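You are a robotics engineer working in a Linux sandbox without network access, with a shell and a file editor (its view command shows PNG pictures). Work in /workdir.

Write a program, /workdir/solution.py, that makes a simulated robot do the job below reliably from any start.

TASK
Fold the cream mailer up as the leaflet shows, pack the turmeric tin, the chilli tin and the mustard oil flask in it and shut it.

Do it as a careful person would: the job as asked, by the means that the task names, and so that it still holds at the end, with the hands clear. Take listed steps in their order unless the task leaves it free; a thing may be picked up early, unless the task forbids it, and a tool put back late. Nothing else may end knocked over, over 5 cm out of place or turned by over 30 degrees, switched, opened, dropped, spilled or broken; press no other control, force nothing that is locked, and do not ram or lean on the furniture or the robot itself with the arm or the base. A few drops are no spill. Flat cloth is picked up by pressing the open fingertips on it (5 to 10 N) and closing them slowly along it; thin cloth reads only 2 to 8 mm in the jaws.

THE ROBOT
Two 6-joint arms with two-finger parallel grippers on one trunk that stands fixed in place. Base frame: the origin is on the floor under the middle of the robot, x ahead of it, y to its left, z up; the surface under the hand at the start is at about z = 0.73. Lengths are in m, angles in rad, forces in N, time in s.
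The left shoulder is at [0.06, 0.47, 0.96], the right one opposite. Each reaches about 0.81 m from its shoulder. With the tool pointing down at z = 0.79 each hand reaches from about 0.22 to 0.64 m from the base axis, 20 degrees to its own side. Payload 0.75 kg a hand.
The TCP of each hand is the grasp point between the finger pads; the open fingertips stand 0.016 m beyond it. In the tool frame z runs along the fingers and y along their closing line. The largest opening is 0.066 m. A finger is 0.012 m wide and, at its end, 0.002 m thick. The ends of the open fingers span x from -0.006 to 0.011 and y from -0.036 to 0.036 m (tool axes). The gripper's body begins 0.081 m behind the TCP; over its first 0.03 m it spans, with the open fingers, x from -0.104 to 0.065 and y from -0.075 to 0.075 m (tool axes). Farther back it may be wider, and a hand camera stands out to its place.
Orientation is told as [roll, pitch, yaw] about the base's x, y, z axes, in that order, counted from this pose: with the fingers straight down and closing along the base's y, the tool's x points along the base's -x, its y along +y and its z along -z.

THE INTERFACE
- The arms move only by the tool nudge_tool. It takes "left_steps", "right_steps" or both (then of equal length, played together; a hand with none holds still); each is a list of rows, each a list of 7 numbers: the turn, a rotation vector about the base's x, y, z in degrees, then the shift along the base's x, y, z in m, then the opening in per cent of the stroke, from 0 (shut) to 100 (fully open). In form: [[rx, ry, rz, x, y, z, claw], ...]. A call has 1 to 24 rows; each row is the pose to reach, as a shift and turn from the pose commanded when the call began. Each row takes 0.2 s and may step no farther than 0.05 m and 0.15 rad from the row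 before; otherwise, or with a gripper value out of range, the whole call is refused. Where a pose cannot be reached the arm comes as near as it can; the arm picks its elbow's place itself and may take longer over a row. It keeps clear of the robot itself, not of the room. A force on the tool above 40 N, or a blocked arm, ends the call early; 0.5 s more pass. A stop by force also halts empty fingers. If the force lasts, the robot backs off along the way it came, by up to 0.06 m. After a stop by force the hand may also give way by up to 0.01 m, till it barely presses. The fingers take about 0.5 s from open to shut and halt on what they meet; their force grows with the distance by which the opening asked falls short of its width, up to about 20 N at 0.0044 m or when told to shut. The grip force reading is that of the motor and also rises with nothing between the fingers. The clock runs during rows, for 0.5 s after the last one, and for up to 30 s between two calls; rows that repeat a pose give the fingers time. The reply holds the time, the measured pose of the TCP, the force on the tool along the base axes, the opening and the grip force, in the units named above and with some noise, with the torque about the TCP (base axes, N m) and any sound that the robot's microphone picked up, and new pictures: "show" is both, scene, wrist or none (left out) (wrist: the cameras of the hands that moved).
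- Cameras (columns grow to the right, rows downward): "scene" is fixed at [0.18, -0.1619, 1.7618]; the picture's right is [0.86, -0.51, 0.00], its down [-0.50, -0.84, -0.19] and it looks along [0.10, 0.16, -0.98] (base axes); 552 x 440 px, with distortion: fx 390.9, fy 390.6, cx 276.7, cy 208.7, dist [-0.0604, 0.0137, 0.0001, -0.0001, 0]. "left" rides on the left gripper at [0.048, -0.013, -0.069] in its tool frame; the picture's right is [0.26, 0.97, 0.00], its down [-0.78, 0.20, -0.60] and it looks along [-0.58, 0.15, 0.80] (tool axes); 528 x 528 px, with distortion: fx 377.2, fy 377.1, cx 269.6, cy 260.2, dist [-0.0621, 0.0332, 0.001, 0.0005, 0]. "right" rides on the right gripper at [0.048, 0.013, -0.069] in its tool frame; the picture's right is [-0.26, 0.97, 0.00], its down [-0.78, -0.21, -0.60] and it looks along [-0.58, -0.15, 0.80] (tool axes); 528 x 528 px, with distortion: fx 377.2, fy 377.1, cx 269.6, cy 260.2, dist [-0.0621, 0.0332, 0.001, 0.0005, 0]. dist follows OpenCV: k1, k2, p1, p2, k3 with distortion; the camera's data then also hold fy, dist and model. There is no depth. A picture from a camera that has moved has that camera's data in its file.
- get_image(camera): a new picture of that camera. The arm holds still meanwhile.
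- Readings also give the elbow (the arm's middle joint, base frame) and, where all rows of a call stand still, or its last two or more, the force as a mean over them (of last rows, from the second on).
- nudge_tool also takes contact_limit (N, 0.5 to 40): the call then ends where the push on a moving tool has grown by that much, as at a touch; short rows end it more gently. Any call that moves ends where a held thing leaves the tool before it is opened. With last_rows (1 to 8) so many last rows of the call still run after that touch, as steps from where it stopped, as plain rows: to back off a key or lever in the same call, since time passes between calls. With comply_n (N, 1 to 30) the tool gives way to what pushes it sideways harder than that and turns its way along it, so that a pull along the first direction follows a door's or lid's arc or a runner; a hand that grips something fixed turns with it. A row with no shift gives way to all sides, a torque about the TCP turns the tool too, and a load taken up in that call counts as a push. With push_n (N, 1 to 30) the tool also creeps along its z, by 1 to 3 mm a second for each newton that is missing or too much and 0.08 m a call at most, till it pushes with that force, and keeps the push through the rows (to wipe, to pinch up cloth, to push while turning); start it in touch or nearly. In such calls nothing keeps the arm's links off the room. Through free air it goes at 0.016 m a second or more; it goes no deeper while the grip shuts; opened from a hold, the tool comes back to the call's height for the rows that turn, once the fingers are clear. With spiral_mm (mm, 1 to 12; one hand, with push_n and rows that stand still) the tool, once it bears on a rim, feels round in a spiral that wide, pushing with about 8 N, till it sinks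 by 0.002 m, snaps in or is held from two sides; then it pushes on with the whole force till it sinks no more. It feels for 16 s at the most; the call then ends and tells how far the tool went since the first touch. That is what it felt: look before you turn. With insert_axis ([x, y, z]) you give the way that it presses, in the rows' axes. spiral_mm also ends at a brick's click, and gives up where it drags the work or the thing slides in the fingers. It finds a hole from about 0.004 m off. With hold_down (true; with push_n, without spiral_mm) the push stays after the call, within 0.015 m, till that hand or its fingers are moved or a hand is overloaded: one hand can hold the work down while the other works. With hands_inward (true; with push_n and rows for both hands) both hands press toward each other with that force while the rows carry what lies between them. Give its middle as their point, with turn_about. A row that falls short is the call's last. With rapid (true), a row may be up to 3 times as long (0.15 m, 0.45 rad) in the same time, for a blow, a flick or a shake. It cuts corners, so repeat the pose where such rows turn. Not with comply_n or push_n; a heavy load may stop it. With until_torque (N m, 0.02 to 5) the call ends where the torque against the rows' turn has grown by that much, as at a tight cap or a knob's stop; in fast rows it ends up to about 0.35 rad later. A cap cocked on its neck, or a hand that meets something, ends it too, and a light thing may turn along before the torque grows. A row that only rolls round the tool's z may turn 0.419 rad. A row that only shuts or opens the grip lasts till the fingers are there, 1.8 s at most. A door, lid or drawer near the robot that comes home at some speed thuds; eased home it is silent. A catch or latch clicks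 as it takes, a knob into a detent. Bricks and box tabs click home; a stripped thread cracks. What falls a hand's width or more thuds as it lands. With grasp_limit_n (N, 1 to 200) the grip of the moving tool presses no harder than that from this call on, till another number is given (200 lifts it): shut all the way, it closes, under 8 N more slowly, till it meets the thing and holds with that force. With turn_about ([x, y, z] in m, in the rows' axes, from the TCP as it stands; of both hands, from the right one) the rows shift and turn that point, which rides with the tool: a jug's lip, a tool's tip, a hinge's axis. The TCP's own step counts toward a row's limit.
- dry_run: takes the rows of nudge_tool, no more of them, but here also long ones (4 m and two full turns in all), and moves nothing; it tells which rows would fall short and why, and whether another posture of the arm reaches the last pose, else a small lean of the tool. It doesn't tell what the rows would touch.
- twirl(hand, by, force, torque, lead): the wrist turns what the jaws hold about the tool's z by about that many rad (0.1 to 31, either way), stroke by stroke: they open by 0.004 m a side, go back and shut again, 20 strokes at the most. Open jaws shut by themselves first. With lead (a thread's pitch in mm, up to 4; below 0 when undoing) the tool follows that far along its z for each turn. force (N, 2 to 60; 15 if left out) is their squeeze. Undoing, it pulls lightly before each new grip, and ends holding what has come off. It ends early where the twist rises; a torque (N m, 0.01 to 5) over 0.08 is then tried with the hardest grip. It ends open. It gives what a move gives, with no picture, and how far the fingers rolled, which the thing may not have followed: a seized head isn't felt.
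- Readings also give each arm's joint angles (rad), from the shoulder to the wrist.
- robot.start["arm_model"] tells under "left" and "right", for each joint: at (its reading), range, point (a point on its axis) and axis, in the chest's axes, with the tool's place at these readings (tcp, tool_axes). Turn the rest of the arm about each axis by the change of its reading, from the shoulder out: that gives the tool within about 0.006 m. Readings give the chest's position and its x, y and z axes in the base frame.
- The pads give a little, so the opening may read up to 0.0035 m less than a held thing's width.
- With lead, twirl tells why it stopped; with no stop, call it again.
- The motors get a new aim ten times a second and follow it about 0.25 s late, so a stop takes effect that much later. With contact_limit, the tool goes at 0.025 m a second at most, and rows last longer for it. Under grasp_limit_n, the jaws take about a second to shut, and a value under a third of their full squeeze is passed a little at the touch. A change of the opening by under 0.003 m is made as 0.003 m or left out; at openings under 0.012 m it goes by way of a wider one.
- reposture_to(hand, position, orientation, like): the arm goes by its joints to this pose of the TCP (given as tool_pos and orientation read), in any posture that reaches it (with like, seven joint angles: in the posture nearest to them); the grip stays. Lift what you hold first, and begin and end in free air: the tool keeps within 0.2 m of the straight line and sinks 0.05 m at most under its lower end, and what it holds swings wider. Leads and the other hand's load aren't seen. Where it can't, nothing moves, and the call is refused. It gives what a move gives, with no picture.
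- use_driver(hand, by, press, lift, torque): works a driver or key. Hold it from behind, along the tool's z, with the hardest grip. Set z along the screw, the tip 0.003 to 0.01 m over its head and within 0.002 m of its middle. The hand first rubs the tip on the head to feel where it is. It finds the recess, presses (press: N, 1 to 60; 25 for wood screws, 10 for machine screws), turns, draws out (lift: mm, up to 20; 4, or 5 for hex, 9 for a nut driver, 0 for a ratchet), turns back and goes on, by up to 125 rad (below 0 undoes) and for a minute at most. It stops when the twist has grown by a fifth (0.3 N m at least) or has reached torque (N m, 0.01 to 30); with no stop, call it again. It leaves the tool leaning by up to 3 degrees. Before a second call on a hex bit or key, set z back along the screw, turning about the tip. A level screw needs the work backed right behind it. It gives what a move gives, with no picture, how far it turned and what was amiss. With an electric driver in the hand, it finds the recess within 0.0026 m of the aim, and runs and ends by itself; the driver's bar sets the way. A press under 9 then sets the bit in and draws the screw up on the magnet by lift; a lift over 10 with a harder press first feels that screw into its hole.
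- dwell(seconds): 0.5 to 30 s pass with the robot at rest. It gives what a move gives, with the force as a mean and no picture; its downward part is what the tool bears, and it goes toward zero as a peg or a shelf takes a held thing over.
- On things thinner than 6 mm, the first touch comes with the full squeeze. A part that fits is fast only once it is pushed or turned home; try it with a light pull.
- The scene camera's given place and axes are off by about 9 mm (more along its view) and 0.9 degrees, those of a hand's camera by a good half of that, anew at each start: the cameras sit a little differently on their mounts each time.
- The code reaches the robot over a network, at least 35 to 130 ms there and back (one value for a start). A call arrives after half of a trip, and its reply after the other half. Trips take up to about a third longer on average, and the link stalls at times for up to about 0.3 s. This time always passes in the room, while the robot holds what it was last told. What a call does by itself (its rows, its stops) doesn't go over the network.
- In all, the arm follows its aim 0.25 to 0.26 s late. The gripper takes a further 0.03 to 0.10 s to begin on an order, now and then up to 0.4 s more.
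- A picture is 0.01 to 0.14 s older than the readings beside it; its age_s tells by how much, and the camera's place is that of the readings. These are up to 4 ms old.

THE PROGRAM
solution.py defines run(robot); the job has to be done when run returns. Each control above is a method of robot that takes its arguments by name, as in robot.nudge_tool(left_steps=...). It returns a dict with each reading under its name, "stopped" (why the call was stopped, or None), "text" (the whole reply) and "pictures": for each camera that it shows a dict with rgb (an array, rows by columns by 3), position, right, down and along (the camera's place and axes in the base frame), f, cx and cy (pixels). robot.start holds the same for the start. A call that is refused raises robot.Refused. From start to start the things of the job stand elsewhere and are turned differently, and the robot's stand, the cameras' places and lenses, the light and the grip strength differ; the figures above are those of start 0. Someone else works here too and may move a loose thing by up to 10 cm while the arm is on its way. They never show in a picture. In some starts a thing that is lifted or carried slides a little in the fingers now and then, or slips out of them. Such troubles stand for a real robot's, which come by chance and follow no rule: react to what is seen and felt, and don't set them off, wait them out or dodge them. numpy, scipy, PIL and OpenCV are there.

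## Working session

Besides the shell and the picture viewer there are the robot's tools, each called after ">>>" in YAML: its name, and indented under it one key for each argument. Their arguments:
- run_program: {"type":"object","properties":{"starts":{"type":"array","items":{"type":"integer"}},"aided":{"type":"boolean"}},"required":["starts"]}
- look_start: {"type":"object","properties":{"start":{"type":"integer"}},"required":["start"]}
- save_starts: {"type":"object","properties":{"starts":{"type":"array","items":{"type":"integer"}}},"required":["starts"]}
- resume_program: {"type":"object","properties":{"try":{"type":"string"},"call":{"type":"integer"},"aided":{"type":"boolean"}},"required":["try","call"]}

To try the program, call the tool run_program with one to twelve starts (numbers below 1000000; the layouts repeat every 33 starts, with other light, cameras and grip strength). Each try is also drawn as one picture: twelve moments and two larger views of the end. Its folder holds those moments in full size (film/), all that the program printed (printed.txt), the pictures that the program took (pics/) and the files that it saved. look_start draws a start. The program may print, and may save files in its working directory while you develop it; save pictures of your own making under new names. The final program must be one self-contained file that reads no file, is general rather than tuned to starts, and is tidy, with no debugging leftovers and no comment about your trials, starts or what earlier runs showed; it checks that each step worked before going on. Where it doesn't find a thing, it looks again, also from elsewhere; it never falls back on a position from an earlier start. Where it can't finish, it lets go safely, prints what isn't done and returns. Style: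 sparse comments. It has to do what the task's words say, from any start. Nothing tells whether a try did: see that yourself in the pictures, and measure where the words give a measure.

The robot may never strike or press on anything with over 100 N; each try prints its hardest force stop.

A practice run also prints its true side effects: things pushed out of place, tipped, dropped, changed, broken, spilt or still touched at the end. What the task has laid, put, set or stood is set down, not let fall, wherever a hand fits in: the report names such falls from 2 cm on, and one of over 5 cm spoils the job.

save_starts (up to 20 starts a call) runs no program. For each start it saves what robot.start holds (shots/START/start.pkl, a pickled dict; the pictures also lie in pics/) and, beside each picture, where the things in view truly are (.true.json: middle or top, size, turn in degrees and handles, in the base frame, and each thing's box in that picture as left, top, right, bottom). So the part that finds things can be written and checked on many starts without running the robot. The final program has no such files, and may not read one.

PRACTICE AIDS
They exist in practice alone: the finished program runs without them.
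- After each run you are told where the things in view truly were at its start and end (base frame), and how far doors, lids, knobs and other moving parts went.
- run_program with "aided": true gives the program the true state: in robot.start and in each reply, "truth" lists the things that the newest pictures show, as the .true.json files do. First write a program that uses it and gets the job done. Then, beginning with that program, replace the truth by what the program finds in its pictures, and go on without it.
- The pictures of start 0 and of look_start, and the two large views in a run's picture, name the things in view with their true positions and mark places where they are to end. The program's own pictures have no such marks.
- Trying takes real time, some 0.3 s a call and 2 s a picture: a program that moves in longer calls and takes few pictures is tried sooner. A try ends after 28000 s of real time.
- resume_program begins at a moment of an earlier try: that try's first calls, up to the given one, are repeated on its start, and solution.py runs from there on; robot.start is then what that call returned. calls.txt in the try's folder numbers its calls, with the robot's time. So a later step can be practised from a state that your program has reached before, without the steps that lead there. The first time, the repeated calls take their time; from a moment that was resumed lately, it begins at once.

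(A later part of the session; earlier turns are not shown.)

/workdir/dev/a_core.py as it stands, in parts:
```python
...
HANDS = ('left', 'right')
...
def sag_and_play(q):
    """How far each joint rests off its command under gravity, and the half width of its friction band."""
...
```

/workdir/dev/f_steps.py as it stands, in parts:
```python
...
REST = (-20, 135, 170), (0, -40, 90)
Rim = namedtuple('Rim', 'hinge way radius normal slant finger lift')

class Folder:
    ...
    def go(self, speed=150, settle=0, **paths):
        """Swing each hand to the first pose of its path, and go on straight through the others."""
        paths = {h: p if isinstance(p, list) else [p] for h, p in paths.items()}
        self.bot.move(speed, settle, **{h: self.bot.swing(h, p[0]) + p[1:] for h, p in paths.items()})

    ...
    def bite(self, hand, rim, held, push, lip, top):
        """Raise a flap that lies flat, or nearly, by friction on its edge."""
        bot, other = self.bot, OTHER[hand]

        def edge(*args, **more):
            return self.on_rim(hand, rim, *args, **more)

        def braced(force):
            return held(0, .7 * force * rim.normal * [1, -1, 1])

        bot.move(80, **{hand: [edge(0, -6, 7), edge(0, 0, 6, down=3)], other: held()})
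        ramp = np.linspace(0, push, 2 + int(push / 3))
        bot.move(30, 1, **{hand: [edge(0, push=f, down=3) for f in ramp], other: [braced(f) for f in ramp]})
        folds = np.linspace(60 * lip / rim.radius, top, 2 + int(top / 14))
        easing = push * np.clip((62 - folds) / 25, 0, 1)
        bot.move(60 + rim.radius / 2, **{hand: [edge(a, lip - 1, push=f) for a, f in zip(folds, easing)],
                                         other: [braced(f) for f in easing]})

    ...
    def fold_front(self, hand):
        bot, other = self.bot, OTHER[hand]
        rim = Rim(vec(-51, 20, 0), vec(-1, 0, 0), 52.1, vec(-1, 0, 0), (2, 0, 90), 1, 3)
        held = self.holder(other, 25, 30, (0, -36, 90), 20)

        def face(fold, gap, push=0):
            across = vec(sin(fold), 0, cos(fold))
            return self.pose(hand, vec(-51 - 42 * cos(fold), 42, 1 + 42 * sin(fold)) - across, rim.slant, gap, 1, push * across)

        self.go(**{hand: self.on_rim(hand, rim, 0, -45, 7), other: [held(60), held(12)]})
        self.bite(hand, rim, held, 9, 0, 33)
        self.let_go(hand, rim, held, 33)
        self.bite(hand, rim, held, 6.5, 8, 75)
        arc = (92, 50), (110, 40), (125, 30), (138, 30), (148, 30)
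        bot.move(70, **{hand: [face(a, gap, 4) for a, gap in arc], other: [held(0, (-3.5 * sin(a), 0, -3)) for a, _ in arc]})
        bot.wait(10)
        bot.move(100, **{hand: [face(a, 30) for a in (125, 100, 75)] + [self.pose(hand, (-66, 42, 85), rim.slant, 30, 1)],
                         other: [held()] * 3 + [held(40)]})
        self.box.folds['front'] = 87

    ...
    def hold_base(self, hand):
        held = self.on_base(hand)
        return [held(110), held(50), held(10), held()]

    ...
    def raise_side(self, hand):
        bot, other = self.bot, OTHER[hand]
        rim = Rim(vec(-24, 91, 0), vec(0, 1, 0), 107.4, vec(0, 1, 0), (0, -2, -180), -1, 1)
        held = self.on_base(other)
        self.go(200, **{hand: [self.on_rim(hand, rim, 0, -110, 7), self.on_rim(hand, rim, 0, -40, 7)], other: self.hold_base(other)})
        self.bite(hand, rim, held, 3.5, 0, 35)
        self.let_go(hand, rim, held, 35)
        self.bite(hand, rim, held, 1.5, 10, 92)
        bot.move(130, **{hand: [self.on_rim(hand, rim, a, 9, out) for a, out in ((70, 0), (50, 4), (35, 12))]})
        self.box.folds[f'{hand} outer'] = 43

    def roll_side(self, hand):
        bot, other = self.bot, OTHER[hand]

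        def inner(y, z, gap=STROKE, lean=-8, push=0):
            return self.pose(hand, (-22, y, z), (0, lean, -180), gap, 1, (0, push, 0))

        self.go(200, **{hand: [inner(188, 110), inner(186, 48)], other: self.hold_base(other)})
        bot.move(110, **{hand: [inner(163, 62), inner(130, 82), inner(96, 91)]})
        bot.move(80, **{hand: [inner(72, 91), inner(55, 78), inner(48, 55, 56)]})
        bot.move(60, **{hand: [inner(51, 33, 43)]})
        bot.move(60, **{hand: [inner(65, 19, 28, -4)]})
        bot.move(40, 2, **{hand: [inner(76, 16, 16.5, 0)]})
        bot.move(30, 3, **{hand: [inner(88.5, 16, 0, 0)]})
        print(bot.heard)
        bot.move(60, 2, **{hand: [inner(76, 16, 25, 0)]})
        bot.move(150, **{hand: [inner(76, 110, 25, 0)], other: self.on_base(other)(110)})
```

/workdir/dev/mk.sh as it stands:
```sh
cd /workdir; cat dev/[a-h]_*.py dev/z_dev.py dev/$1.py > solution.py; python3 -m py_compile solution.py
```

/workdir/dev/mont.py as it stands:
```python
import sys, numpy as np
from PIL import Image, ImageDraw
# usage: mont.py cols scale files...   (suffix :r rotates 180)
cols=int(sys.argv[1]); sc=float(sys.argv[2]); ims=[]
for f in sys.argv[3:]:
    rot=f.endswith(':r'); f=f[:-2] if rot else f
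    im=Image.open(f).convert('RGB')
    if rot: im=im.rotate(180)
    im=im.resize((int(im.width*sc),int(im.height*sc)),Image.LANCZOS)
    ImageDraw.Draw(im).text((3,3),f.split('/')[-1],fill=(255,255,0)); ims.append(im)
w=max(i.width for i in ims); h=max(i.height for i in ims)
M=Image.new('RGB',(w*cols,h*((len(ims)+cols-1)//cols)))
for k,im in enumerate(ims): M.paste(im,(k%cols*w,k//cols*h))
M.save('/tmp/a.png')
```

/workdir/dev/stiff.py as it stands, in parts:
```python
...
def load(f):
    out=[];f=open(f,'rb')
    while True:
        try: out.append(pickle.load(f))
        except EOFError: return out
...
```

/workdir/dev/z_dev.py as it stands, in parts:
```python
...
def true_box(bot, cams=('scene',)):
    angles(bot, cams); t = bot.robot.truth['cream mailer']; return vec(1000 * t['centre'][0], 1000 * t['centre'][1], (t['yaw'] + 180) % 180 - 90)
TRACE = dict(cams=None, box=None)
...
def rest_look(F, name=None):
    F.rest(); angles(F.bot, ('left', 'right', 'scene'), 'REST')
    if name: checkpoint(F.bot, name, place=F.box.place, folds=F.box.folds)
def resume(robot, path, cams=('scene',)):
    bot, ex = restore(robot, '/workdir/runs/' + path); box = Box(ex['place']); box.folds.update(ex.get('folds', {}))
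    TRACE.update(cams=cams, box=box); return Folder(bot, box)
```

```bash
cd /workdir; tail -45 runs/037_start0/printed.txt; ls runs/037_start0 runs/037_start0/pics | head -80; cat dev/mock.py; cat dev/lib.py; cat dev/geo.py; cat /tmp/p7.py
```

```text
 [83] box [0.334, -0.018, 0.743] -90.0 0 {'LBE': -1.0, 'LFE': -9.4, 'LLW': 0.9, 'RBE': -1.0, 'RFE': -9.4, 'RLW': 1.0}
fold_ears t128 L [-32,44,4] g0 F[-4,9,24] R [-78,119,28] g30 F[-1,-3,1]  [85] box [0.334, -0.019, 0.743] -90.0 0 {'BW': 82.9, 'FW': 86.6, 'LBE': -1.0, 'LFE': -9.4, 'RFE': -9.4}
fold_ears t130 L [-32,44,4] g0 F[-3,7,22] R [-40,60,26] g15 F[-4,-8,0]  [87] box [0.335, -0.019, 0.743] -90.0 0 {'BW': 82.9, 'FW': 86.7, 'LBE': -1.0, 'LFE': -9.4, 'RBE': -1.0, 'RFE': 159.5}
fold_ears t133 L [-31,43,4] g0 F[-3,7,21] R [-39,59,27] g14 F[-4,-5,1]  [89] box [0.335, -0.019, 0.743] -90.0 0 {'BW': 82.9, 'FW': 86.8, 'LBE': -1.0, 'LFE': -9.4, 'RBE': -1.0, 'RFE': 160.3}
fold_ears t135 L [-31,43,4] g0 F[-3,6,21] R [-22,118,76] g55 F[2,4,-2]  [91] box [0.335, -0.019, 0.743] -90.0 0 {'BW': 82.9, 'FW': 81.6, 'LBE': -1.0, 'LFE': -9.4, 'RFE': 89.4, 'RLW': 1.0}
fold_ears t142 L [-31,43,4] g0 F[-2,4,21] R [79,123,33] g64 F[-3,-2,2]  [94] box [0.335, -0.019, 0.743] -90.0 0 {'BW': 82.8, 'FW': 81.6, 'LBE': -1.0, 'LFE': -9.4, 'RBE': -1.0, 'RLW': 1.0}
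fold_ears t145 L [-31,43,4] g0 F[0,4,20] R [47,67,32] g9 F[3,2,-3]  [96] box [0.335, -0.019, 0.743] -90.0 0 {'BW': 84.9, 'FW': 81.6, 'LFE': -9.4, 'L': 1.1, 'RBE': 166.5, 'RFE': 89.4, 'RLW': 1.4}
fold_ears t147 L [-31,43,4] g0 F[-2,5,21] R [47,67,32] g9 F[3,2,-4]  [98] box [0.335, -0.019, 0.743] -90.0 0 {'BW': 85.5, 'FW': 81.6, 'LFE': -9.4, 'L': 1.1, 'RBE': 166.3, 'RFE': 89.4, 'RLW': 1.4}
fold_ears t149 L [-31,43,4] g0 F[-1,4,21] R [23,164,76] g55 F[3,0,-3]  [100] box [0.335, -0.019, 0.743] -90.0 0 {'BW': 80.0, 'FW': 81.6, 'LBE': -1.0, 'LFE': -9.4, 'RBE': 93.4, 'RLW': 1.4}
fold_ears t152 L [-31,43,112] g0 F[0,0,-3] R [0,171,139] g66 F[4,2,0]  [102] box [0.335, -0.018, 0.743] -90.0 0 {'BW': 79.9, 'FW': 81.6, 'LBE': -1.0, 'LFE': -9.4, 'LLW': 0.8, 'L': 1.1, 'RFE': 89.4, 'RLW': 1.4}
REST [118] box [0.336, -0.019, 0.743] -91.0 0 {'LBE': 94.6, 'LFE': 89.9, 'LLW': 1.3, 'RBE': 93.3, 'RFE': 89.3, 'RLW': 1.3}
checkpoint d at call 118
 [119] box [0.336, -0.019, 0.743] -91.0 0 {'LBE': 94.6, 'LFE': 89.9, 'LLW': 1.3, 'RBE': 93.3, 'RFE': 89.3, 'RLW': 1.3}
raise_side t198 L [-32,42,4] g0 F[-1,4,20] R [-24,203,41] g66 F[1,1,2]  [123] box [0.336, -0.019, 0.743] -91.0 0 {'BW': 79.1, 'FW': 79.5, 'LBE': 94.6, 'LFE': 89.9, 'RBE': 93.3, 'RFE': 89.3}
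bite t200 L [-32,42,4] g0 F[-1,3,20] R [-24,204,0] g66 F[1,-2,11]  [126] box [0.336, -0.019, 0.743] -91.0 0 {'BW': 79.1, 'FW': 79.5, 'LBE': 94.6, 'LFE': 89.9, 'RBE': 93.3, 'RFE': 89.3}
bite t201 L [-32,42,4] g0 F[-3,8,13] R [-24,197,1] g66 F[-1,-8,1]  [129] box [0.336, -0.019, 0.743] -91.0 0 {'BW': 79.1, 'FW': 79.5, 'LBE': 94.6, 'LFE': 89.9, 'RBE': 93.3, 'RFE': 89.3}
bite t203 L [-32,41,4] g0 F[-2,6,8] R [-26,174,63] g66 F[0,-1,-3]  [132] box [0.337, -0.02, 0.743] -91.0 0 {'BW': 79.1, 'FW': 79.5, 'LBE': 94.6, 'LFE': 89.9, 'RBE': 93.3, 'RFE': 89.3, 'RIW': -0.6, 'ROW': 0.6, 'RWT': -0.6}
let_go t204 L [-32,41,4] g0 F[0,-1,18] R [-24,209,16] g66 F[-2,0,2]  [135] box [0.337, -0.02, 0.743] -91.0 0 {'BW': 79.1, 'FW': 79.5, 'LBE': 94.6, 'LFE': 89.9, 'RBE': 93.3, 'RFE': 89.3, 'RIW': -0.6, 'ROW': 0.6, 'RWT': -0.6}
bite t205 L [-31,41,4] g0 F[-1,-1,17] R [-25,204,1] g66 F[-2,-5,6]  [138] box [0.337, -0.02, 0.743] -91.0 0 {'BW': 79.1, 'FW': 79.5, 'LBE': 94.6, 'LFE': 89.9, 'RBE': 93.3, 'RFE': 89.3}
bite t206 L [-31,41,4] g0 F[-2,4,17] R [-24,198,1] g66 F[-2,-5,2]  [141] box [0.337, -0.02, 0.743] -91.0 0 {'BW': 79.1, 'FW': 79.5, 'LBE': 94.6, 'LFE': 89.9, 'RBE': 93.3, 'RFE': 89.3}
bite t209 L [-32,41,4] g0 F[0,-3,18] R [-24,88,99] g66 F[-3,-4,0]  [144] box [0.337, -0.02, 0.743] -91.0 0 {'BW': 79.1, 'FW': 79.5, 'LBE': 94.6, 'LFE': 89.9, 'L': 0.9, 'RBE': 93.3, 'RFE': 89.3, 'RLW': 1.3}
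raise_side t210 L [-32,41,4] g0 F[-1,-3,18] R [-24,188,53] g66 F[2,4,-3]  [147] box [0.337, -0.02, 0.743] -91.0 0 {'BW': 79.1, 'FW': 79.5, 'LBE': 94.6, 'LFE': 89.8, 'RBE': 93.3, 'RFE': 89.3, 'RIW': -0.6, 'ROW': 0.6, 'RWT': -0.6}
roll_side t213 L [-31,45,4] g0 F[-3,6,26] R [-22,185,46] g66 F[1,0,2]  [150] box [0.336, -0.017, 0.743] -91.0 0 {'BW': 79.0, 'FW': 79.5, 'LBE': 94.5, 'LFE': 89.8}
roll_side t215 L [-31,45,3] g0 F[-3,4,24] R [-21,98,90] g66 F[-2,-3,-1]  [153] box [0.336, -0.017, 0.743] -91.0 0 {'BW': 78.9, 'FW': 79.5, 'LBE': 94.5, 'LFE': 89.8, 'RBE': 93.2, 'RFE': 89.3, 'RLW': 1.3}
roll_side t217 L [-31,45,3] g0 F[-3,4,23] R [-22,48,57] g56 F[-1,-4,1]  [156] box [0.336, -0.017, 0.743] -91.0 0 {'BW': 78.9, 'FW': 79.5, 'LBE': 94.5, 'LFE': 89.8, 'RBE': 93.2, 'RFE': 89.3, 'RLW': 1.3}
roll_side t218 L [-31,44,4] g0 F[-2,3,22] R [-22,50,34] g44 F[-2,-4,1]  [159] box [0.336, -0.017, 0.743] -91.0 0 {'BW': 78.9, 'FW': 79.5, 'LBE': 94.5, 'LFE': 89.8, 'RBE': 93.2, 'RFE': 89.3}
roll_side t219 L [-31,44,4] g0 F[-2,3,23] R [-21,65,20] g28 F[-3,-3,0]  [162] box [0.336, -0.017, 0.743] -91.0 0 {'BW': 78.9, 'FW': 79.6, 'LBE': 94.5, 'LFE': 89.8, 'RBE': 93.2, 'RFE': 89.4}
roll_side t221 L [-30,44,4] g0 F[-2,4,22] R [-21,76,17] g17 F[-1,-3,1]  [165] box [0.336, -0.017, 0.743] -91.0 0 {'BW': 78.9, 'FW': 79.6, 'LBE': 94.5, 'LFE': 89.8, 'RBE': 93.2, 'RFE': 89.4}
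roll_side t222 L [-30,44,4] g0 F[-2,2,22] R [-20,86,17] g1 F[3,5,0]  [168] box [0.336, -0.017, 0.743] -91.0 0 {'BW': 78.9, 'FW': 79.6, 'LBE': 94.5, 'LFE': 89.8, 'RBE': 93.2, 'RFE': 89.0}

roll_side t224 L [-30,44,4] g0 F[-2,2,21] R [-21,74,17] g25 F[-1,-1,0]  [171] box [0.336, -0.018, 0.743] -91.0 0 {'BW': 78.9, 'FW': 79.6, 'LBE': 94.5, 'LFE': 89.8, 'RBE': 93.2, 'RFE': 89.0}
roll_side t226 L [-27,42,109] g0 F[-1,0,-2] R [-21,76,107] g25 F[0,0,-3]  [174] box [0.335, -0.015, 0.743] -91.0 0 {'BW': 78.7, 'FW': 79.6, 'LBE': 94.5, 'LFE': 89.8, 'LLW': 1.2, 'RBE': 93.2, 'RFE': 89.0, 'RLW': 1.3}
rest t236 L [-20,136,169] g66 F[2,-1,-1] R [-19,135,168] g66 F[3,2,-1] [176]
REST [179] box [0.335, -0.015, 0.743] -91.0 0 {'LBE': 94.5, 'LFE': 89.8, 'LLW': 1.2, 'RBE': 93.2, 'RFE': 89.0, 'RLW': 1.3}
checkpoint e at call 179
runs/037_start0:
calls.txt
ck_d.pkl
ck_e.pkl
film
film.png
joints.pkl
pics
printed.txt
solution.py
views

runs/037_start0/pics:
104_scene.json
104_scene.png
105_scene.json
105_scene.png
107_scene.json
107_scene.png
109_scene.json
109_scene.png
111_scene.json
111_scene.png
113_scene.json
113_scene.png
117_scene.json
117_scene.png
119_scene.json
119_scene.png
121_scene.json
121_scene.png
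123_scene.json
123_scene.png
125_scene.json
125_scene.png
142_left.json
142_left.png
143_right.json
143_right.png
144_scene.json
144_scene.png
145_scene.json
145_scene.png
148_right.json
148_right.png
149_scene.json
149_scene.png
151_right.json
151_right.png
152_scene.json
152_scene.png
154_right.json
154_right.png
155_scene.json
155_scene.png
157_right.json
157_right.png
158_scene.json
158_scene.png
160_right.json
160_right.png
161_scene.json
161_scene.png
163_right.json
163_right.png
164_scene.json
164_scene.png
166_right.json
166_right.png
167_scene.json
167_scene.png
169_right.json
169_right.png
170_scene.json
170_scene.png
172_right.json
172_right.png
173_scene.json
173_scene.png
175_right.json
# offline dry run (exec after lib.py and geo.py)
START = pickle.load(open('/workdir/shots/0/start.pkl', 'rb'))
class Mock(Robot):
    def __init__(s, box, start=None):
        class R: start = START
        Robot.__init__(s, R); s.box = box; s.log = []; s.t = 0; s.n = 0; s.items = []
        for h in HANDS:
            p = start[h] if start else parked(h); a = s.arms[h]; a.goal = a.aim = a.q = a.solve(*p[:2]); a.claw = p.gap; a.command = p
            a.order = s.spy(a)
    def spy(s, a):
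        def order(q, row):
            if np.abs(q - a.goal).max() > .3: print('  JUMP', s.n, a.hand, (q - a.goal).round(2))
            out = Arm.order(a, q, row); a.q = q; a.gap = row.gap; s.pending.setdefault(a.hand, []).append(row); return out
        return order
    def move(s, *a, **k):
        s.pending = {}; s.n += 1; fr = sys._getframe(1); fr = fr.f_back if fr.f_code.co_name == 'go' else fr
        Robot.move(s, *a, **k)
        for i in range(len(next(iter(s.pending.values())))):
            s.log.append((s.n, {h: s.pending[h][i] if h in s.pending else s.aimed(h) for h in HANDS}, s.box.place.copy(), dict(s.box.folds), fr.f_code.co_name))
    def play(s, orders):
        for h in orders[0]: s.arms[h].command = orders[-1][h]
        s.t += .65 + .2 * len(orders)
    def wait(s, t): s.t += t + .1
    def report(s, limit=5, every=1, skip=()):
        for n, grp in itertools.groupby(s.log, lambda e: e[0]):
            grp = list(grp); worst = {}; q5 = 9; q6 = 0
            for k, (_, poses, place, folds, tag) in enumerate(grp):
                if k % every and k != len(grp) - 1: continue
                b = Box(place); b.folds = folds; BP = box_pieces(b) + s.items; flat = {k for k, f in b.frames().items() if f[1][2, 2] > .999}
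                HP = {h: named(h, hand_pieces(h, p)) for h, p in poses.items()}; out = clear(HP['left'], HP['right'], limit + 8)
                for h in HP:
                    out += clear(HP[h], BP + [PLATE], limit) + [x for x in [(p.V[:, 2].min() - BOARD_Z, p.name, 'board') for p in HP[h][2:]] if x[0] < limit]
                    q = inverse(h, *poses[h][:2]); q5 = min(q5, q[4]); q6 = max(q6, abs(q[5]))
                for d, a, c in out:
                    if a[2:3] == 'f' and (c in flat or c in skip): continue
                    if d < worst.get((a, c), (99,))[0]: worst[a, c] = d, k
            txt = '; '.join(f'{d:.0f} {a}/{c}@{k}' for (a, c), (d, k) in sorted(worst.items(), key=lambda e: e[1]))
            if txt or q5 < .3 or q6 > 2.9: print(n, tag, f'({len(grp)}) q5 {q5:.2f} q6 {q6:.2f}', txt)
        print('time', round(s.t, 1), 'calls', s.n); s.log = []
    def picture(s, entry, **kw):
        _, poses, place, folds, _ = entry; b = Box(place); b.folds = folds
        return draw(box_pieces(b) + s.items + sum((hand_pieces(h, p) for h, p in poses.items()), []), b.point(0, 0, 60), **kw)
_reach = Arm.reach
def _loud(a, pose):
    if a.solve(*pose[:2]) is None: print('  LEANED', a.hand, (pose.p + pose.R @ tip_point(0, 0)).round(0), inverse(a.hand, *pose[:2]))
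    return _reach(a, pose)
Arm.reach = _loud
import sys, glob, pickle
src = ''.join(open(f).read() for f in sorted(glob.glob('/workdir/dev/[a-h]_*.py')))
exec(src)
np.set_printoptions(precision=2, suppress=True, linewidth=170)
def load_view(f):
    d = pickle.load(open(f, 'rb'))
    v = View(dict(rgb=d['rgb'], f=d['K'][0, 0], fy=d['K'][1, 1], cx=d['K'][0, 2], cy=d['K'][1, 2], dist=d['dist']), d['pose'])
    v.d = d
    return v
# offline clearance model (exec after lib.py)
from scipy.spatial import ConvexHull
import itertools
def boxpts(x, y, z): return np.array(list(itertools.product(x, y, z)), float)
def cyl(r, z0, z1, c=(0, 0)): return np.array([(c[0] + r * cos(a), c[1] + r * sin(a), z) for a in range(0, 360, 45) for z in (z0, z1)])
class Piece:
    def __init__(s, name, V, step=4.):
        s.name = name; h = ConvexHull(V); s.V = V[h.vertices]; s.eq = np.unique(h.equations.round(4), axis=0); s.tri = V[h.simplices]
        P = []
        for t in s.tri:
            for a, b in ((0, 1), (1, 2), (2, 0)):
                n = max(2, int(np.linalg.norm(t[a] - t[b]) / step)); P.append(np.linspace(t[a], t[b], n))
        s.P = np.unique(np.concatenate(P).round(2), axis=0)
    def at(s, p, R):
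        o = Piece.__new__(Piece); o.name = s.name; o.V = s.V @ R.T + p; o.P = s.P @ R.T + p; o.tri = s.tri @ R.T + p
        n = s.eq[:, :3] @ R.T; o.eq = np.c_[n, s.eq[:, 3] - n @ p]; o.c = o.V.mean(0); o.r = np.linalg.norm(o.V - o.c, axis=1).max(); return o
def finger_pts(f):
    return np.r_[boxpts((-1.5, 8.5), (0, 1.8), (15.5,)), boxpts((-24, 30), (2, 23), (-42,)), boxpts((-20, 20), (4, 24), (-68,))] * [1, f, 1]
FING = {f: Piece('f%+d' % f, finger_pts(f), 2.5) for f in (1, -1)}
RAIL = Piece('rail', np.r_[boxpts((-20, 20), (-72, 72), (-68,)), boxpts((-30, 30), (-72, 72), (-97,))])
CAM = {h: Piece('cam', boxpts((20, 66), (-SIDE[h] * 13 - 12, -SIDE[h] * 13 + 12), (-90, -66))) for h in HANDS}
D405 = Piece('d405', np.r_[boxpts((-110,), (-22, 22), (-115,)), boxpts((-102,), (-22, 22), (-92,)), boxpts((-70,), (-22, 22), (-137,)), boxpts((-30,), (-18, 18), (-130, -110))])
WR = Piece('wrist', cyl(38, -225, -95))
FORE_P = Piece('fore', cyl(30, 0, 300), 10)
def hand_pieces(h, pose, fore=True):
    p, R, gap = pose[:3]
    out = [FING[f].at(p + R[:, 1] * f * gap / 2, R) for f in (1, -1)] + [x.at(p, R) for x in (RAIL, CAM[h], D405, WR)]
    q = inverse(h, p, R)
    if fore and q is not None:
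        Bm = rz(-SIDE[h] * q[0] / D) @ ry((q[1] + q[2]) / D); out.append(FORE_P.at(p - R[:, 2] * WRIST - Bm[:, 2] * 300, Bm))
    return out
def pdist(a, b):
    d = np.linalg.norm(a.c - b.c) - a.r - b.r
    if d > 40: return d
    return min((a.P @ b.eq[:, :3].T + b.eq[:, 3]).max(1).min(), (b.P @ a.eq[:, :3].T + a.eq[:, 3]).max(1).min())
def clear(A, B, limit=None):
    r = sorted((round(float(pdist(a, b)), 1), a.name, b.name) for a in A for b in B)
    return r[0] if limit is None else [x for x in r if x[0] < limit]
PARTS = PANELS
PANEL_P = {k: Piece(k, np.array([(x, y, z) for x, y in v.outline for z in (.25, 1.75)]), 3) for k, v in PANELS.items()}
SHORT = {'FW': 'front', 'BW': 'back', 'L': 'lid', 'TF': 'tuck'}
for _h in HANDS:
    for _a, _b in dict(FE='front ear', BE='back ear', OW='outer', WT='top', IW='inner', LW='wing').items(): SHORT[_h[0].upper() + _a] = _h + ' ' + _b
def mk(place, **ang):
    b = Box(place)
    for k, v in ang.items(): b.folds[SHORT[k]] = v
    return b
def box_pieces(box): return [PANEL_P[k].at(*f) for k, f in box.frames().items()]
BOARD = Piece('board', boxpts((0, 900), (-600, 600), (700, BOARD_Z)), 300).at(np.zeros(3), np.eye(3))
PLATE = Piece('plate', boxpts((-100, 180), (-560, 560), (810, 830)), 8).at(np.zeros(3), np.eye(3))
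def draw(pieces, centre, az=-150, el=30, size=420, scale=1.1):
    Rv = (rz(az) @ ry(-el)); fwd = -Rv[:, 0]; right = Rv[:, 1]; up = Rv[:, 2]
    zb = np.full((size, size), 1e9); im = np.full((size, size, 3), 235, np.uint8)
    for pc in pieces:
        col = vec(235, 215, 160) if pc.name in PARTS else vec(110, 110, 130) if pc.name != 'item' else vec(220, 80, 60)
        for t in pc.tri:
            X = t - centre; uv = np.c_[size / 2 + X @ right * scale, size / 2 - X @ up * scale]; d = X @ fwd
            n = unit(np.cross(t[1] - t[0], t[2] - t[0])); A = np.c_[uv, np.ones(3)]
            if abs(np.linalg.det(A)) < 1e-3: continue
            m = np.zeros((size, size), np.uint8); cv2.fillConvexPoly(m, np.round(uv * 16).astype(np.int32), 1, shift=4)
            i, j = np.nonzero(m); k = np.linalg.solve(A, d); z = np.clip(k[0] * j + k[1] * i + k[2], d.min(), d.max()); ok = z < zb[i, j]
            zb[i[ok], j[ok]] = z[ok]; im[i[ok], j[ok]] = col * (.45 + .55 * abs(n @ unit(vec(.3, .5, .8))))
    return im
def show(ims, cols=3):
    while len(ims) % cols: ims.append(np.zeros_like(ims[0]))
    cv2.imwrite('/tmp/a.png', np.vstack([np.hstack(ims[i:i + cols]) for i in range(0, len(ims), cols)])[..., ::-1])
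def reach(h, pose):
    q = inverse(h, *pose[:2]); return q is not None and bool((q > Q_LOW + .03).all() and (q < Q_HIGH - .03).all() and q[2] > .36)

def named(h, ps):
    for p in ps: p.name = h[0].upper() + ':' + p.name
    return ps
def check(box, limit=6, tag='', **hands):
    HP = {h: named(h, hand_pieces(h, p)) for h, p in hands.items()}; BP = box_pieces(box); out = []
    for h in HP:
        out += clear(HP[h], BP + [PLATE], limit)
        z = [(round(p.V[:, 2].min() - BOARD_Z, 1), p.name, 'board') for p in HP[h][2:]]; out += [x for x in z if x[0] < limit]
        if not reach(h, hands[h]): out.append((-99, h, 'UNREACH'))
    if len(HP) == 2: out += clear(HP['left'], HP['right'], limit + 10)
    qs = ' '.join(h[0].upper() + str(inverse(h, *p[:2])[2:].round(1)) if inverse(h, *p[:2]) is not None else '-' for h, p in hands.items())
    flat = {k for k, f in box.frames().items() if f[1][2, 2] > .999}
    out = [o for o in out if not (o[1][2:3] == 'f' and o[2] in flat)]
    print(tag, qs, '; '.join(f'{d:.0f} {a}/{b}' for d, a, b in sorted(out)))
    return sum(HP.values(), []) + BP
def touch(box, part, make, lo=-5, hi=40, hand='right'):
    """smallest offset at which the fingers of make(offset) are clear of the part"""
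    B = [PANEL_P[k].at(*box.frames()[k]) for k in ([part] if isinstance(part, str) else part)]
    for _ in range(10):
        m = (lo + hi) / 2
        if clear(hand_pieces(hand, make(m), False)[:2], B)[0] > 0: hi = m
        else: lo = m
    return hi
for f in ('lib','geo','mock'): exec(open(f'/workdir/dev/{f}.py').read())
box=mk((335,-20,0),FW=88,BW=87); F=Folder(Mock(box),box)
for wall,k in(('front','RFE'),('back','RBE')):
    to,on,off=F.fold_ear('right',wall)
    for p in to+on+off[2:]:
        HP=hand_pieces('right',p,False)
        row=[]
        for a in range(-10,181,2):
            b=mk(box.place,FW=88,BW=87,**{k:a}); B=[x for x in box_pieces(b) if x.name==f'right {wall} ear']
            row.append(clear(HP[:2],B)[0]>0)
        print(wall,''.join('.' if r else '#' for r in row), [a for a,r in zip(range(-10,181,2),row) if not r][-1:])
        check(mk(box.place,FW=88,BW=87,**{k:90}),4,'      ',right=p)
```

```bash
cd /workdir; ls runs/037_start0/pics | grep right | grep png | head; python3 dev/mont.py 3 1 runs/037_start0/pics/151_right.png runs/037_start0/pics/154_right.png runs/037_start0/pics/157_right.png; sed -n 118,135p runs/037_start0/calls.txt | cut -c1-300
```

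```text
143_right.png
148_right.png
151_right.png
154_right.png
157_right.png
160_right.png
163_right.png
166_right.png
169_right.png
172_right.png
118 189.6 s get_image
119 189.7 s get_image
120 195.1 s nudge_tool
121 198.2 s nudge_tool
122 198.3 s get_image
123 198.3 s get_image
124 199.7 s nudge_tool
125 199.7 s get_image
126 199.8 s get_image
127 201.1 s nudge_tool
128 201.2 s get_image
129 201.2 s get_image
130 202.6 s nudge_tool
131 202.6 s get_image
132 202.7 s get_image
133 204.1 s nudge_tool
134 204.1 s get_image
135 204.2 s get_image
```

View /tmp/a.png

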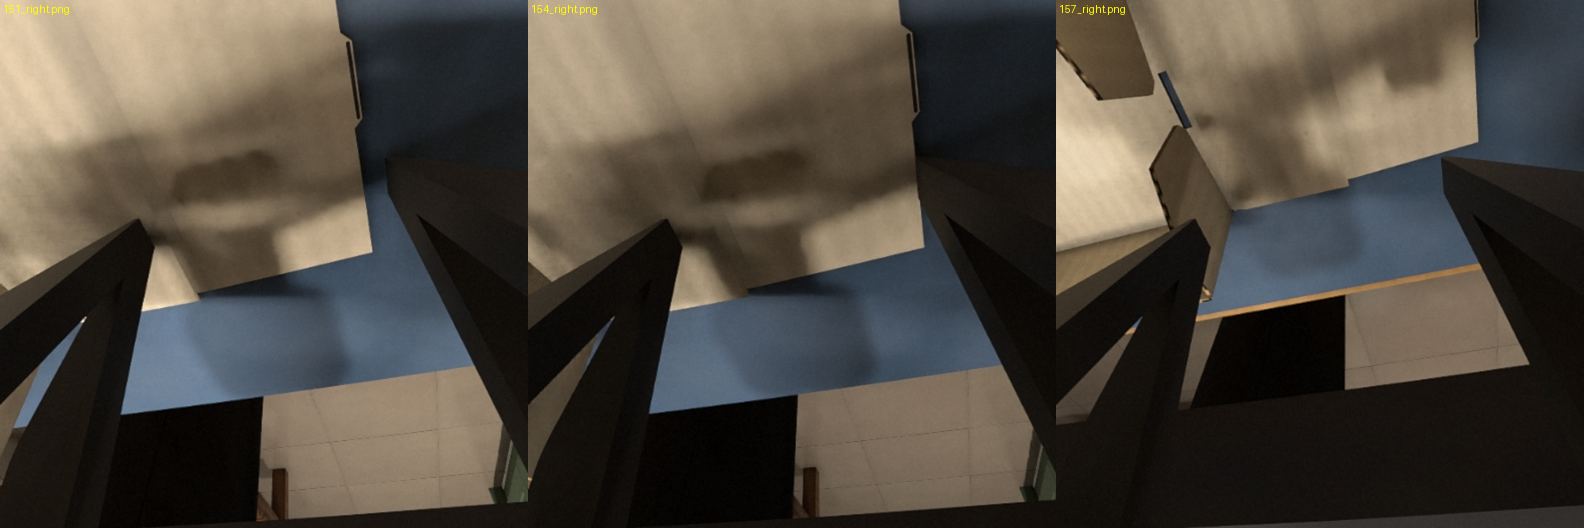

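```bash
cd /workdir; python3 - <<'E'
s=open('dev/f_steps.py').read()
s=s.replace("'hinge way radius normal slant finger lift')","'hinge way radius normal slant finger lift down')")
s=s.replace("edge(0, 0, 6, down=3)","edge(0, 0, 6, down=rim.down)").replace("edge(0, push=f, down=3)","edge(0, push=f, down=rim.down)")
s=s.replace("(2, 0, 90), 1, 3)","(2, 0, 90), 1, 3, 3)").replace("(0, -2, -180), -1, 1)","(0, -2, -180), -1, 1, 6)")
s=s.replace("self.bite(hand, rim, held, 3.5, 0, 35)","self.bite(hand, rim, held, 7.5, 0, 35)").replace("self.bite(hand, rim, held, 1.5, 10, 92)","self.bite(hand, rim, held, 5, 10, 92)")
s=s.replace("self.go(200, **{hand: [inner(188, 110), inner(186, 48)], other: self.hold_base(other)})","self.go(200, **{hand: [inner(188, 110), inner(186, 48)]})")
open('dev/f_steps.py','w').write(s)
E
cat > dev/e9.py <<'E'
def run(robot):
    F = resume(robot, '037_start0/ck_d.pkl', ['scene'])
    F.box.place = true_box(F.bot); TRACE['cams'] = ['right', 'scene']
    F.raise_side('right'); F.roll_side('right'); rest_look(F, 'e')
E
sh dev/mk.sh e9
```

```text
(no output)
```

>>> resume_program:
  try: "037_start0"
  call: 118
  aided: true

```text
start 0: the program ran to its end; ended at 235 s after 61 calls; force stops 0; side effects: none; picture: runs/038_start0/film.png
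truly, at the start (base frame, m): cream mailer middle [0.348, -0.02, 0.743], turned -90.0 degrees; turmeric tin middle [0.337, 0.279, 0.755], turned 24.0 degrees; cream mailer inside top [0.352, -0.02, 0.744], turned -90.0 degrees; chilli tin middle [0.468, 0.283, 0.755], turned 62.0 degrees; mustard oil flask middle [0.382, -0.343, 0.752], turned 34.0 degrees; cream mailer left inner wall middle [0.348, 0.153, 0.743], turned to -0.0 degrees (shut 90.0, open 0.0); cream mailer left wall top middle [0.348, 0.125, 0.743], turned to -0.0 degrees (shut 90.0, open 0.0); cream mailer left outer wall middle [0.348, 0.097, 0.743], turned to 0.0 degrees (shut 90.0, open 0.0); cream mailer right outer wall middle [0.348, -0.137, 0.743], turned to 0.0 degrees (shut 90.0, open 0.0); cream mailer left front ear middle [0.273, 0.09, 0.743], turned to -0.0 degrees (shut 90.0, open 0.0); cream mailer right wall top middle [0.348, -0.165, 0.743], turned to -0.0 degrees (shut 90.0, open 0.0); cream mailer right front ear middle [0.273, -0.13, 0.743], turned to -0.0 degrees (shut 90.0, open 0.0); cream mailer right inner wall middle [0.348, -0.193, 0.743], turned to -0.0 degrees (shut 90.0, open 0.0); cream mailer right back ear middle [0.423, -0.13, 0.743], turned to 0.0 degrees (shut 90.0, open 0.0); cream mailer left back ear middle [0.423, 0.09, 0.743], turned to 0.0 degrees (shut 90.0, open 0.0); cream mailer front wall middle [0.271, -0.02, 0.743], turned to 0.0 degrees (shut 90.0, open 0.0)
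truly, at the end (base frame, m): cream mailer middle [0.337, -0.007, 0.743], turned -92.0 degrees; turmeric tin middle [0.337, 0.279, 0.755], turned 24.0 degrees; cream mailer inside top [0.341, -0.008, 0.744], turned -92.0 degrees; chilli tin middle [0.468, 0.283, 0.755], turned 62.0 degrees; mustard oil flask middle [0.382, -0.343, 0.752], turned 34.0 degrees; cream mailer left lid wing middle [0.41, 0.092, 0.845], turned to 1.2 degrees (shut 90.0, open 0.0); cream mailer right lid wing middle [0.403, -0.111, 0.845], turned to 1.3 degrees (shut 90.0, open 0.0); cream mailer left front ear middle [0.306, 0.082, 0.771], turned to 89.8 degrees (shut 90.0, open 0.0); cream mailer right front ear middle [0.3, -0.096, 0.771], turned to 85.8 degrees (shut 90.0, open 0.0); cream mailer left back ear middle [0.374, 0.078, 0.771], turned to 94.5 degrees (shut 90.0, open 0.0); cream mailer tuck flap middle [0.42, -0.01, 0.915], turned to 0.0 degrees (shut 90.0, open 0.0); cream mailer right back ear middle [0.368, -0.096, 0.771], turned to 93.2 degrees (shut 90.0, open 0.0); cream mailer right inner wall middle [0.331, -0.18, 0.743], turned to 0.0 degrees (shut 90.0, open 0.0); cream mailer right wall top middle [0.332, -0.153, 0.743], turned to 0.4 degrees (shut 90.0, open 0.0); cream mailer left wall top middle [0.342, 0.138, 0.743], turned to -0.1 degrees (shut 90.0, open 0.0); cream mailer left outer wall middle [0.341, 0.11, 0.743], turned to 0.0 degrees (shut 90.0, open 0.0)
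truly, parts that move: cream mailer left inner wall turns from 90 (shut) to 0 (open) degrees: -0 at the start, -0 to 0.2 on the way, 0.1 at the end; cream mailer left wall top turns from 90 (shut) to 0 (open) degrees: -0 at the start, -0.1 to -0 on the way, -0.1 at the end; cream mailer left outer wall turns from 90 (shut) to 0 (open) degrees: 0 at the start, 0 to 0.1 on the way, 0 at the end; cream mailer right outer wall turns from 90 (shut) to 0 (open) degrees: 0 at the start, 0 to 0.3 on the way, 0 at the end; cream mailer left front ear turns from 90 (shut) to 0 (open) degrees: -0 at the start, -9.4 to 161.1 on the way, 89.8 at the end; cream mailer right wall top turns from 90 (shut) to 0 (open) degrees: -0 at the start, -0 to 0.4 on the way, 0.4 at the end; cream mailer right front ear turns from 90 (shut) to 0 (open) degrees: -0 at the start, -9.4 to 160.3 on the way, 85.8 at the end; cream mailer right inner wall turns from 90 (shut) to 0 (open) degrees: -0 at the start, -0 to 0.1 on the way, 0 at the end
  [141] box [0.337, -0.011, 0.743] -92.0 0 {'BW': 79.0, 'FW': 79.5, 'LBE': 94.6, 'LFE': 89.8, 'RBE': 93.2, 'RFE': 89.3}
bite t209 L [-33,38,4] g0 F[-1,-6,15] R [-24,89,99] g66 F[-2,-4,0]  [144] box [0.337, -0.011, 0.743] -92.0 0 {'BW': 79.0, 'FW': 79.5, 'LBE': 94.6, 'LFE': 89.8, 'L': 0.9, 'RBE': 93.2, 'RFE': 89.3, 'RLW': 1.3}
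raise_side t211 L [-33,38,4] g0 F[-2,-5,15] R [-23,189,53] g66 F[2,3,-1]  [147] box [0.338, -0.011, 0.743] -92.0 0 {'BW': 79.0, 'FW': 79.5, 'LBE': 94.6, 'LFE': 89.8, 'RBE': 93.2, 'RFE': 89.3}
roll_side t213 L [-34,38,4] g0 F[-1,-5,17] R [-22,185,49] g66 F[1,0,1]  [150] box [0.338, -0.011, 0.743] -92.0 0 {'BW': 79.0, 'FW': 79.5, 'LBE': 94.6, 'LFE': 89.8, 'RFE': 89.3}
roll_side t215 L [-34,39,4] g0 F[-1,-7,15] R [-21,97,90] g66 F[-2,-3,1]  [153] box [0.338, -0.01, 0.743] -92.0 0 {'BW': 79.0, 'FW': 79.5, 'LBE': 94.6, 'LFE': 89.8, 'RBE': 93.2, 'RFE': 89.3, 'RLW': 1.3}
roll_side t216 L [-34,39,4] g0 F[-1,-6,16] R [-21,49,57] g56 F[-1,-3,1]  [156] box [0.338, -0.01, 0.743] -92.0 0 {'BW': 79.0, 'FW': 79.5, 'LBE': 94.6, 'LFE': 89.8, 'RBE': 93.2, 'RFE': 89.3, 'RLW': 1.3}
roll_side t218 L [-34,39,4] g0 F[-1,-6,16] R [-23,50,35] g44 F[-2,-3,1]  [159] box [0.338, -0.01, 0.743] -92.0 0 {'BW': 79.0, 'FW': 79.5, 'LBE': 94.6, 'LFE': 89.8, 'RBE': 93.2, 'RFE': 89.3, 'RLW': 1.3}
roll_side t219 L [-34,39,4] g0 F[-1,-6,15] R [-21,65,20] g28 F[-1,-4,2]  [162] box [0.338, -0.01, 0.743] -92.0 0 {'BW': 79.0, 'FW': 79.5, 'LBE': 94.6, 'LFE': 89.8, 'RBE': 93.2, 'RFE': 89.3}
roll_side t220 L [-34,39,4] g0 F[0,-5,15] R [-21,75,17] g17 F[-2,-4,0]  [165] box [0.338, -0.01, 0.743] -92.0 0 {'BW': 79.0, 'FW': 79.5, 'LBE': 94.6, 'LFE': 89.8, 'RBE': 93.2, 'RFE': 89.3}
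roll_side t222 L [-34,39,4] g0 F[-1,-6,14] R [-21,81,17] g2 F[6,11,0]  [168] box [0.338, -0.01, 0.743] -92.0 0 {'BW': 79.0, 'FW': 79.5, 'LBE': 94.6, 'LFE': 89.8, 'RBE': 93.2, 'RFE': 83.1}

roll_side t224 L [-34,39,4] g0 F[-2,-6,16] R [-21,69,18] g25 F[-2,-2,0]  [171] box [0.337, -0.01, 0.743] -92.0 0 {'BW': 79.0, 'FW': 78.4, 'LBE': 94.5, 'LFE': 89.8, 'RBE': 93.2, 'RFE': 85.8}
roll_side t226 L [-30,41,110] g0 F[0,0,-2] R [-19,76,108] g25 F[0,-1,-2]  [174] box [0.337, -0.007, 0.743] -92.0 0 {'FW': 78.4, 'LBE': 94.5, 'LFE': 89.8, 'LLW': 1.2, 'L': 0.8, 'RBE': 93.2, 'RFE': 85.8, 'RLW': 1.3}
rest t235 L [-20,136,169] g66 F[4,-2,-1] R [-20,135,168] g66 F[3,3,-2] [176]
REST [179] box [0.337, -0.007, 0.743] -92.0 0 {'LBE': 94.5, 'LFE': 89.8, 'LLW': 1.2, 'RBE': 93.2, 'RFE': 85.8, 'RLW': 1.3}
checkpoint e at call 179
```

```bash
cd /workdir; head -9 runs/038_start0/printed.txt | cut -c1-220; python3 dev/mont.py 3 1 runs/038_start0/pics/151_right.png runs/038_start0/pics/154_right.png runs/038_start0/pics/166_right.png
```

```text
 [119] box [0.336, -0.019, 0.743] -91.0 0 {'LBE': 94.6, 'LFE': 89.9, 'LLW': 1.3, 'RBE': 93.3, 'RFE': 89.3, 'RLW': 1.3}
raise_side t198 L [-33,42,3] g0 F[-2,3,21] R [-24,203,41] g66 F[2,0,1]  [123] box [0.336, -0.019, 0.743] -91.0 0 {'BW': 79.1, 'FW': 79.5, 'LBE': 94.6, 'LFE': 89.9, 'RBE': 93.3, 'RFE': 89.3}
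bite t200 L [-33,42,4] g0 F[-1,2,21] R [-25,205,1] g66 F[0,-2,12]  [126] box [0.336, -0.019, 0.743] -91.0 0 {'BW': 79.1, 'FW': 79.5, 'LBE': 94.6, 'LFE': 89.9, 'RBE': 93.3, 'RFE': 89.3}
bite t202 L [-33,37,7] g0 F[-1,2,0] R [-24,189,3] g66 F[0,-1,-2]  [129] box [0.337, -0.011, 0.743] -92.0 0 {'BW': 79.0, 'FW': 79.5, 'LBE': 94.6, 'LFE': 89.8, 'RBE': 93.2, 'RFE': 89.3}
bite t203 L [-33,36,7] g0 F[-1,2,1] R [-27,170,63] g66 F[0,1,-3]  [132] box [0.337, -0.011, 0.743] -92.0 0 {'BW': 79.0, 'FW': 79.5, 'LBE': 94.6, 'LFE': 89.8, 'RBE': 93.2, 'RFE': 89.3, 'RLW': 1.3}
let_go t204 L [-34,38,4] g0 F[2,-8,14] R [-24,208,18] g66 F[0,2,2]  [135] box [0.337, -0.011, 0.743] -92.0 0 {'BW': 79.0, 'FW': 79.5, 'LBE': 94.6, 'LFE': 89.8, 'RBE': 93.2, 'RFE': 89.3}
bite t206 L [-34,38,4] g0 F[2,-7,14] R [-26,205,0] g66 F[-2,-6,11]  [138] box [0.337, -0.011, 0.743] -92.0 0 {'BW': 79.0, 'FW': 79.5, 'LBE': 94.6, 'LFE': 89.8, 'RBE': 93.2, 'RFE': 89.3}
bite t207 L [-33,38,4] g0 F[-3,5,8] R [-25,191,2] g66 F[-1,-1,-1]  [141] box [0.337, -0.011, 0.743] -92.0 0 {'BW': 79.0, 'FW': 79.5, 'LBE': 94.6, 'LFE': 89.8, 'RBE': 93.2, 'RFE': 89.3}
bite t209 L [-33,38,4] g0 F[-1,-6,15] R [-24,89,99] g66 F[-2,-4,0]  [144] box [0.337, -0.011, 0.743] -92.0 0 {'BW': 79.0, 'FW': 79.5, 'LBE': 94.6, 'LFE': 89.8, 'L': 0.9, 'RBE': 93.2, 'RFE': 89.3, 'RLW': 1.3}Traceback (most recent call last):
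  File "/workdir/dev/mont.py", line 7, in <module>
    im=Image.open(f).convert('RGB')
       ~~~~~~~~~~^^^
    fp = builtins.open(filename, "rb")
FileNotFoundError: [Errno 2] No such file or directory: 'runs/038_start0/pics/151_right.png'
```

View /tmp/a.png

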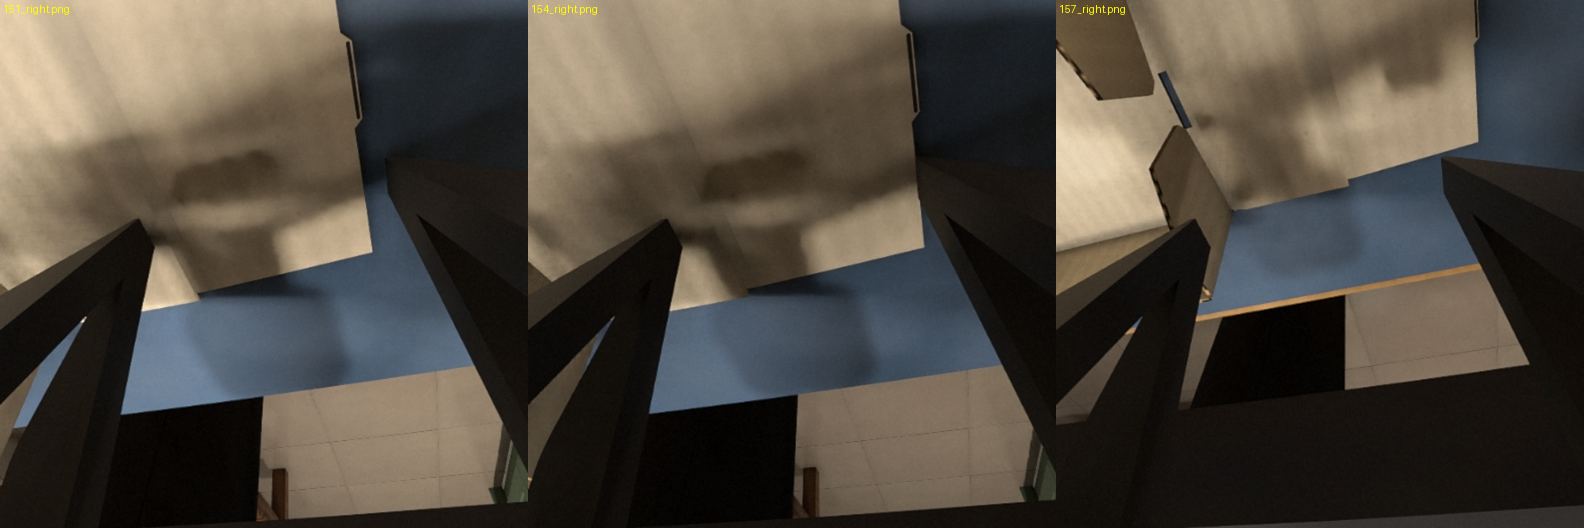

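```bash
cd /workdir; cat > /tmp/j.py <<'E'
exec(open('/workdir/dev/lib.py').read())
f=open(sys.argv[1],'rb'); L=[]
while True:
    try: L.append(pickle.load(f))
    except EOFError: break
for i,e in list(enumerate(L))[int(sys.argv[2]):int(sys.argv[3])]:
    for h in HANDS:
        q,c,aim,F,T,gap,gf=e[h]; sag,play=sag_and_play(q)
        print(i,h[0],'q',(q/D).round(1),'cmd+sag-q',((c+sag-q)/D).round(2),'aim-q',((aim-q)/D).round(2),'F',F.round(0),'play',(play/D)[:3].round(2))
E
python3 /tmp/j.py runs/038_start0/joints.pkl 0 8
```

```text
0 l q [ 58.6  39.9  91.3  11.6  36.2 138.1] cmd+sag-q [-0.01  2.84  0.54 -0.22 -0.12  0.11] aim-q [-0.16  1.81  0.18 -0.35  0.12  0.28] F [-2.  4. 22.] play [0.17 1.14 0.4 ]
0 r q [ 41.7   9.6 114.2  18.3  52.2 -57.5] cmd+sag-q [-0.08  0.9  -0.43  0.04  0.34 -0.92] aim-q [  6.34  11.66   1.69 -17.11 -10.35 -75.  ] F [-2. -3. -1.] play [0.17 0.9  0.4 ]
1 l q [ 58.6  39.9  91.5  11.7  36.  138. ] cmd+sag-q [-0.    2.85  0.4  -0.25  0.08  0.14] aim-q [-0.16  1.82  0.04 -0.39  0.32  0.31] F [-2.  3. 21.] play [0.17 1.14 0.4 ]
1 r q [  48.2   21.1  115.8    1.2   41.8 -132.3] cmd+sag-q [-0.04  0.98  0.53  0.13 -0.17 -0.43] aim-q [-0.19  0.12  0.17 -0.03  0.07 -0.26] F [ 2. -0.  1.] play [0.17 0.95 0.4 ]
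2 l q [ 58.6  39.8  91.5  11.7  36.  138. ] cmd+sag-q [-0.01  2.88  0.41 -0.25  0.1   0.13] aim-q [-0.16  1.85  0.05 -0.38  0.33  0.3 ] F [-1.  2. 21.] play [0.17 1.14 0.4 ]
2 r q [  48.3   27.1  116.4    1.2   35.4 -132.4] cmd+sag-q [-0.03  1.54  0.38  0.53 -0.22 -0.55] aim-q [-0.18  0.66  0.02  0.37  0.03 -0.45] F [-0. -2. 12.] play [0.17 0.98 0.4 ]
3 l q [ 59.   39.9  90.8  11.5  36.  138.4] cmd+sag-q [ 0.11  0.72 -0.04  0.58 -0.25 -0.24] aim-q [-0.05  1.57  0.32  0.42 -0.02 -0.07] F [-1.  2. -0.] play [0.17 1.15 0.4 ]
3 r q [  49.4   27.7  114.5    2.2   35.6 -132.1] cmd+sag-q [ 0.2  -0.51 -0.16  0.34 -0.45 -0.26] aim-q [ 0.05  0.38  0.2   0.17 -0.21 -0.22] F [ 0. -1. -2.] play [0.17 0.99 0.4 ]
4 l q [ 59.1  39.9  90.7  11.6  36.  138.3] cmd+sag-q [ 0.07  0.71  0.03  0.5  -0.22 -0.13] aim-q [-0.08  1.57  0.38  0.33  0.02  0.04] F [-1.  2.  1.] play [0.17 1.15 0.4 ]
4 r q [  51.3   21.1  109.9    1.8   47.  -129.8] cmd+sag-q [ 0.07 -0.89 -0.3  -0.11  0.29  0.23] aim-q [-0.08 -0.01  0.06  0.06  0.05  0.06] F [ 0.  1. -3.] play [0.17 0.98 0.4 ]
5 l q [ 59.   40.1  90.9  11.7  36.  138.1] cmd+sag-q [-0.69  2.59  0.99 -0.54  0.61  0.05] aim-q [-0.54  1.56  0.63 -0.38  0.36  0.22] F [ 2. -8. 14.] play [0.17 1.15 0.4 ]
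5 r q [  47.8   24.   117.2    1.2   37.3 -132.7] cmd+sag-q [-0.39  1.22  0.36  0.36 -0.26 -0.77] aim-q [-0.24  0.36 -0.01  0.2  -0.01 -0.6 ] F [0. 2. 2.] play [0.17 0.96 0.4 ]
6 l q [ 59.   40.1  90.9  11.7  35.9 138.1] cmd+sag-q [-0.68  2.59  0.99 -0.55  0.67  0.07] aim-q [-0.53  1.55  0.63 -0.39  0.42  0.24] F [ 2. -7. 14.] play [0.17 1.15 0.4 ]
6 r q [  48.3   27.2  116.3    1.2   35.7 -132.3] cmd+sag-q [-0.    1.45 -0.05  0.49 -0.54 -0.31] aim-q [-0.15  0.58  0.11  0.33 -0.29 -0.48] F [-2. -6. 11.] play [0.17 0.98 0.4 ]
7 l q [ 58.9  40.1  90.9  11.9  35.9 137.9] cmd+sag-q [ 0.05  1.2  -0.04 -0.02 -0.09  0.27] aim-q [-0.1   1.43  0.31 -0.19  0.14  0.45] F [-3.  5.  8.] play [0.17 1.15 0.4 ]
7 r q [  49.3   27.6  114.8    1.9   35.6 -131.7] cmd+sag-q [ 0.08  0.01 -0.19  0.29 -0.26 -0.48] aim-q [-0.07  0.54  0.17  0.12 -0.02 -0.51] F [-1. -1. -1.] play [0.17 0.99 0.4 ]
```

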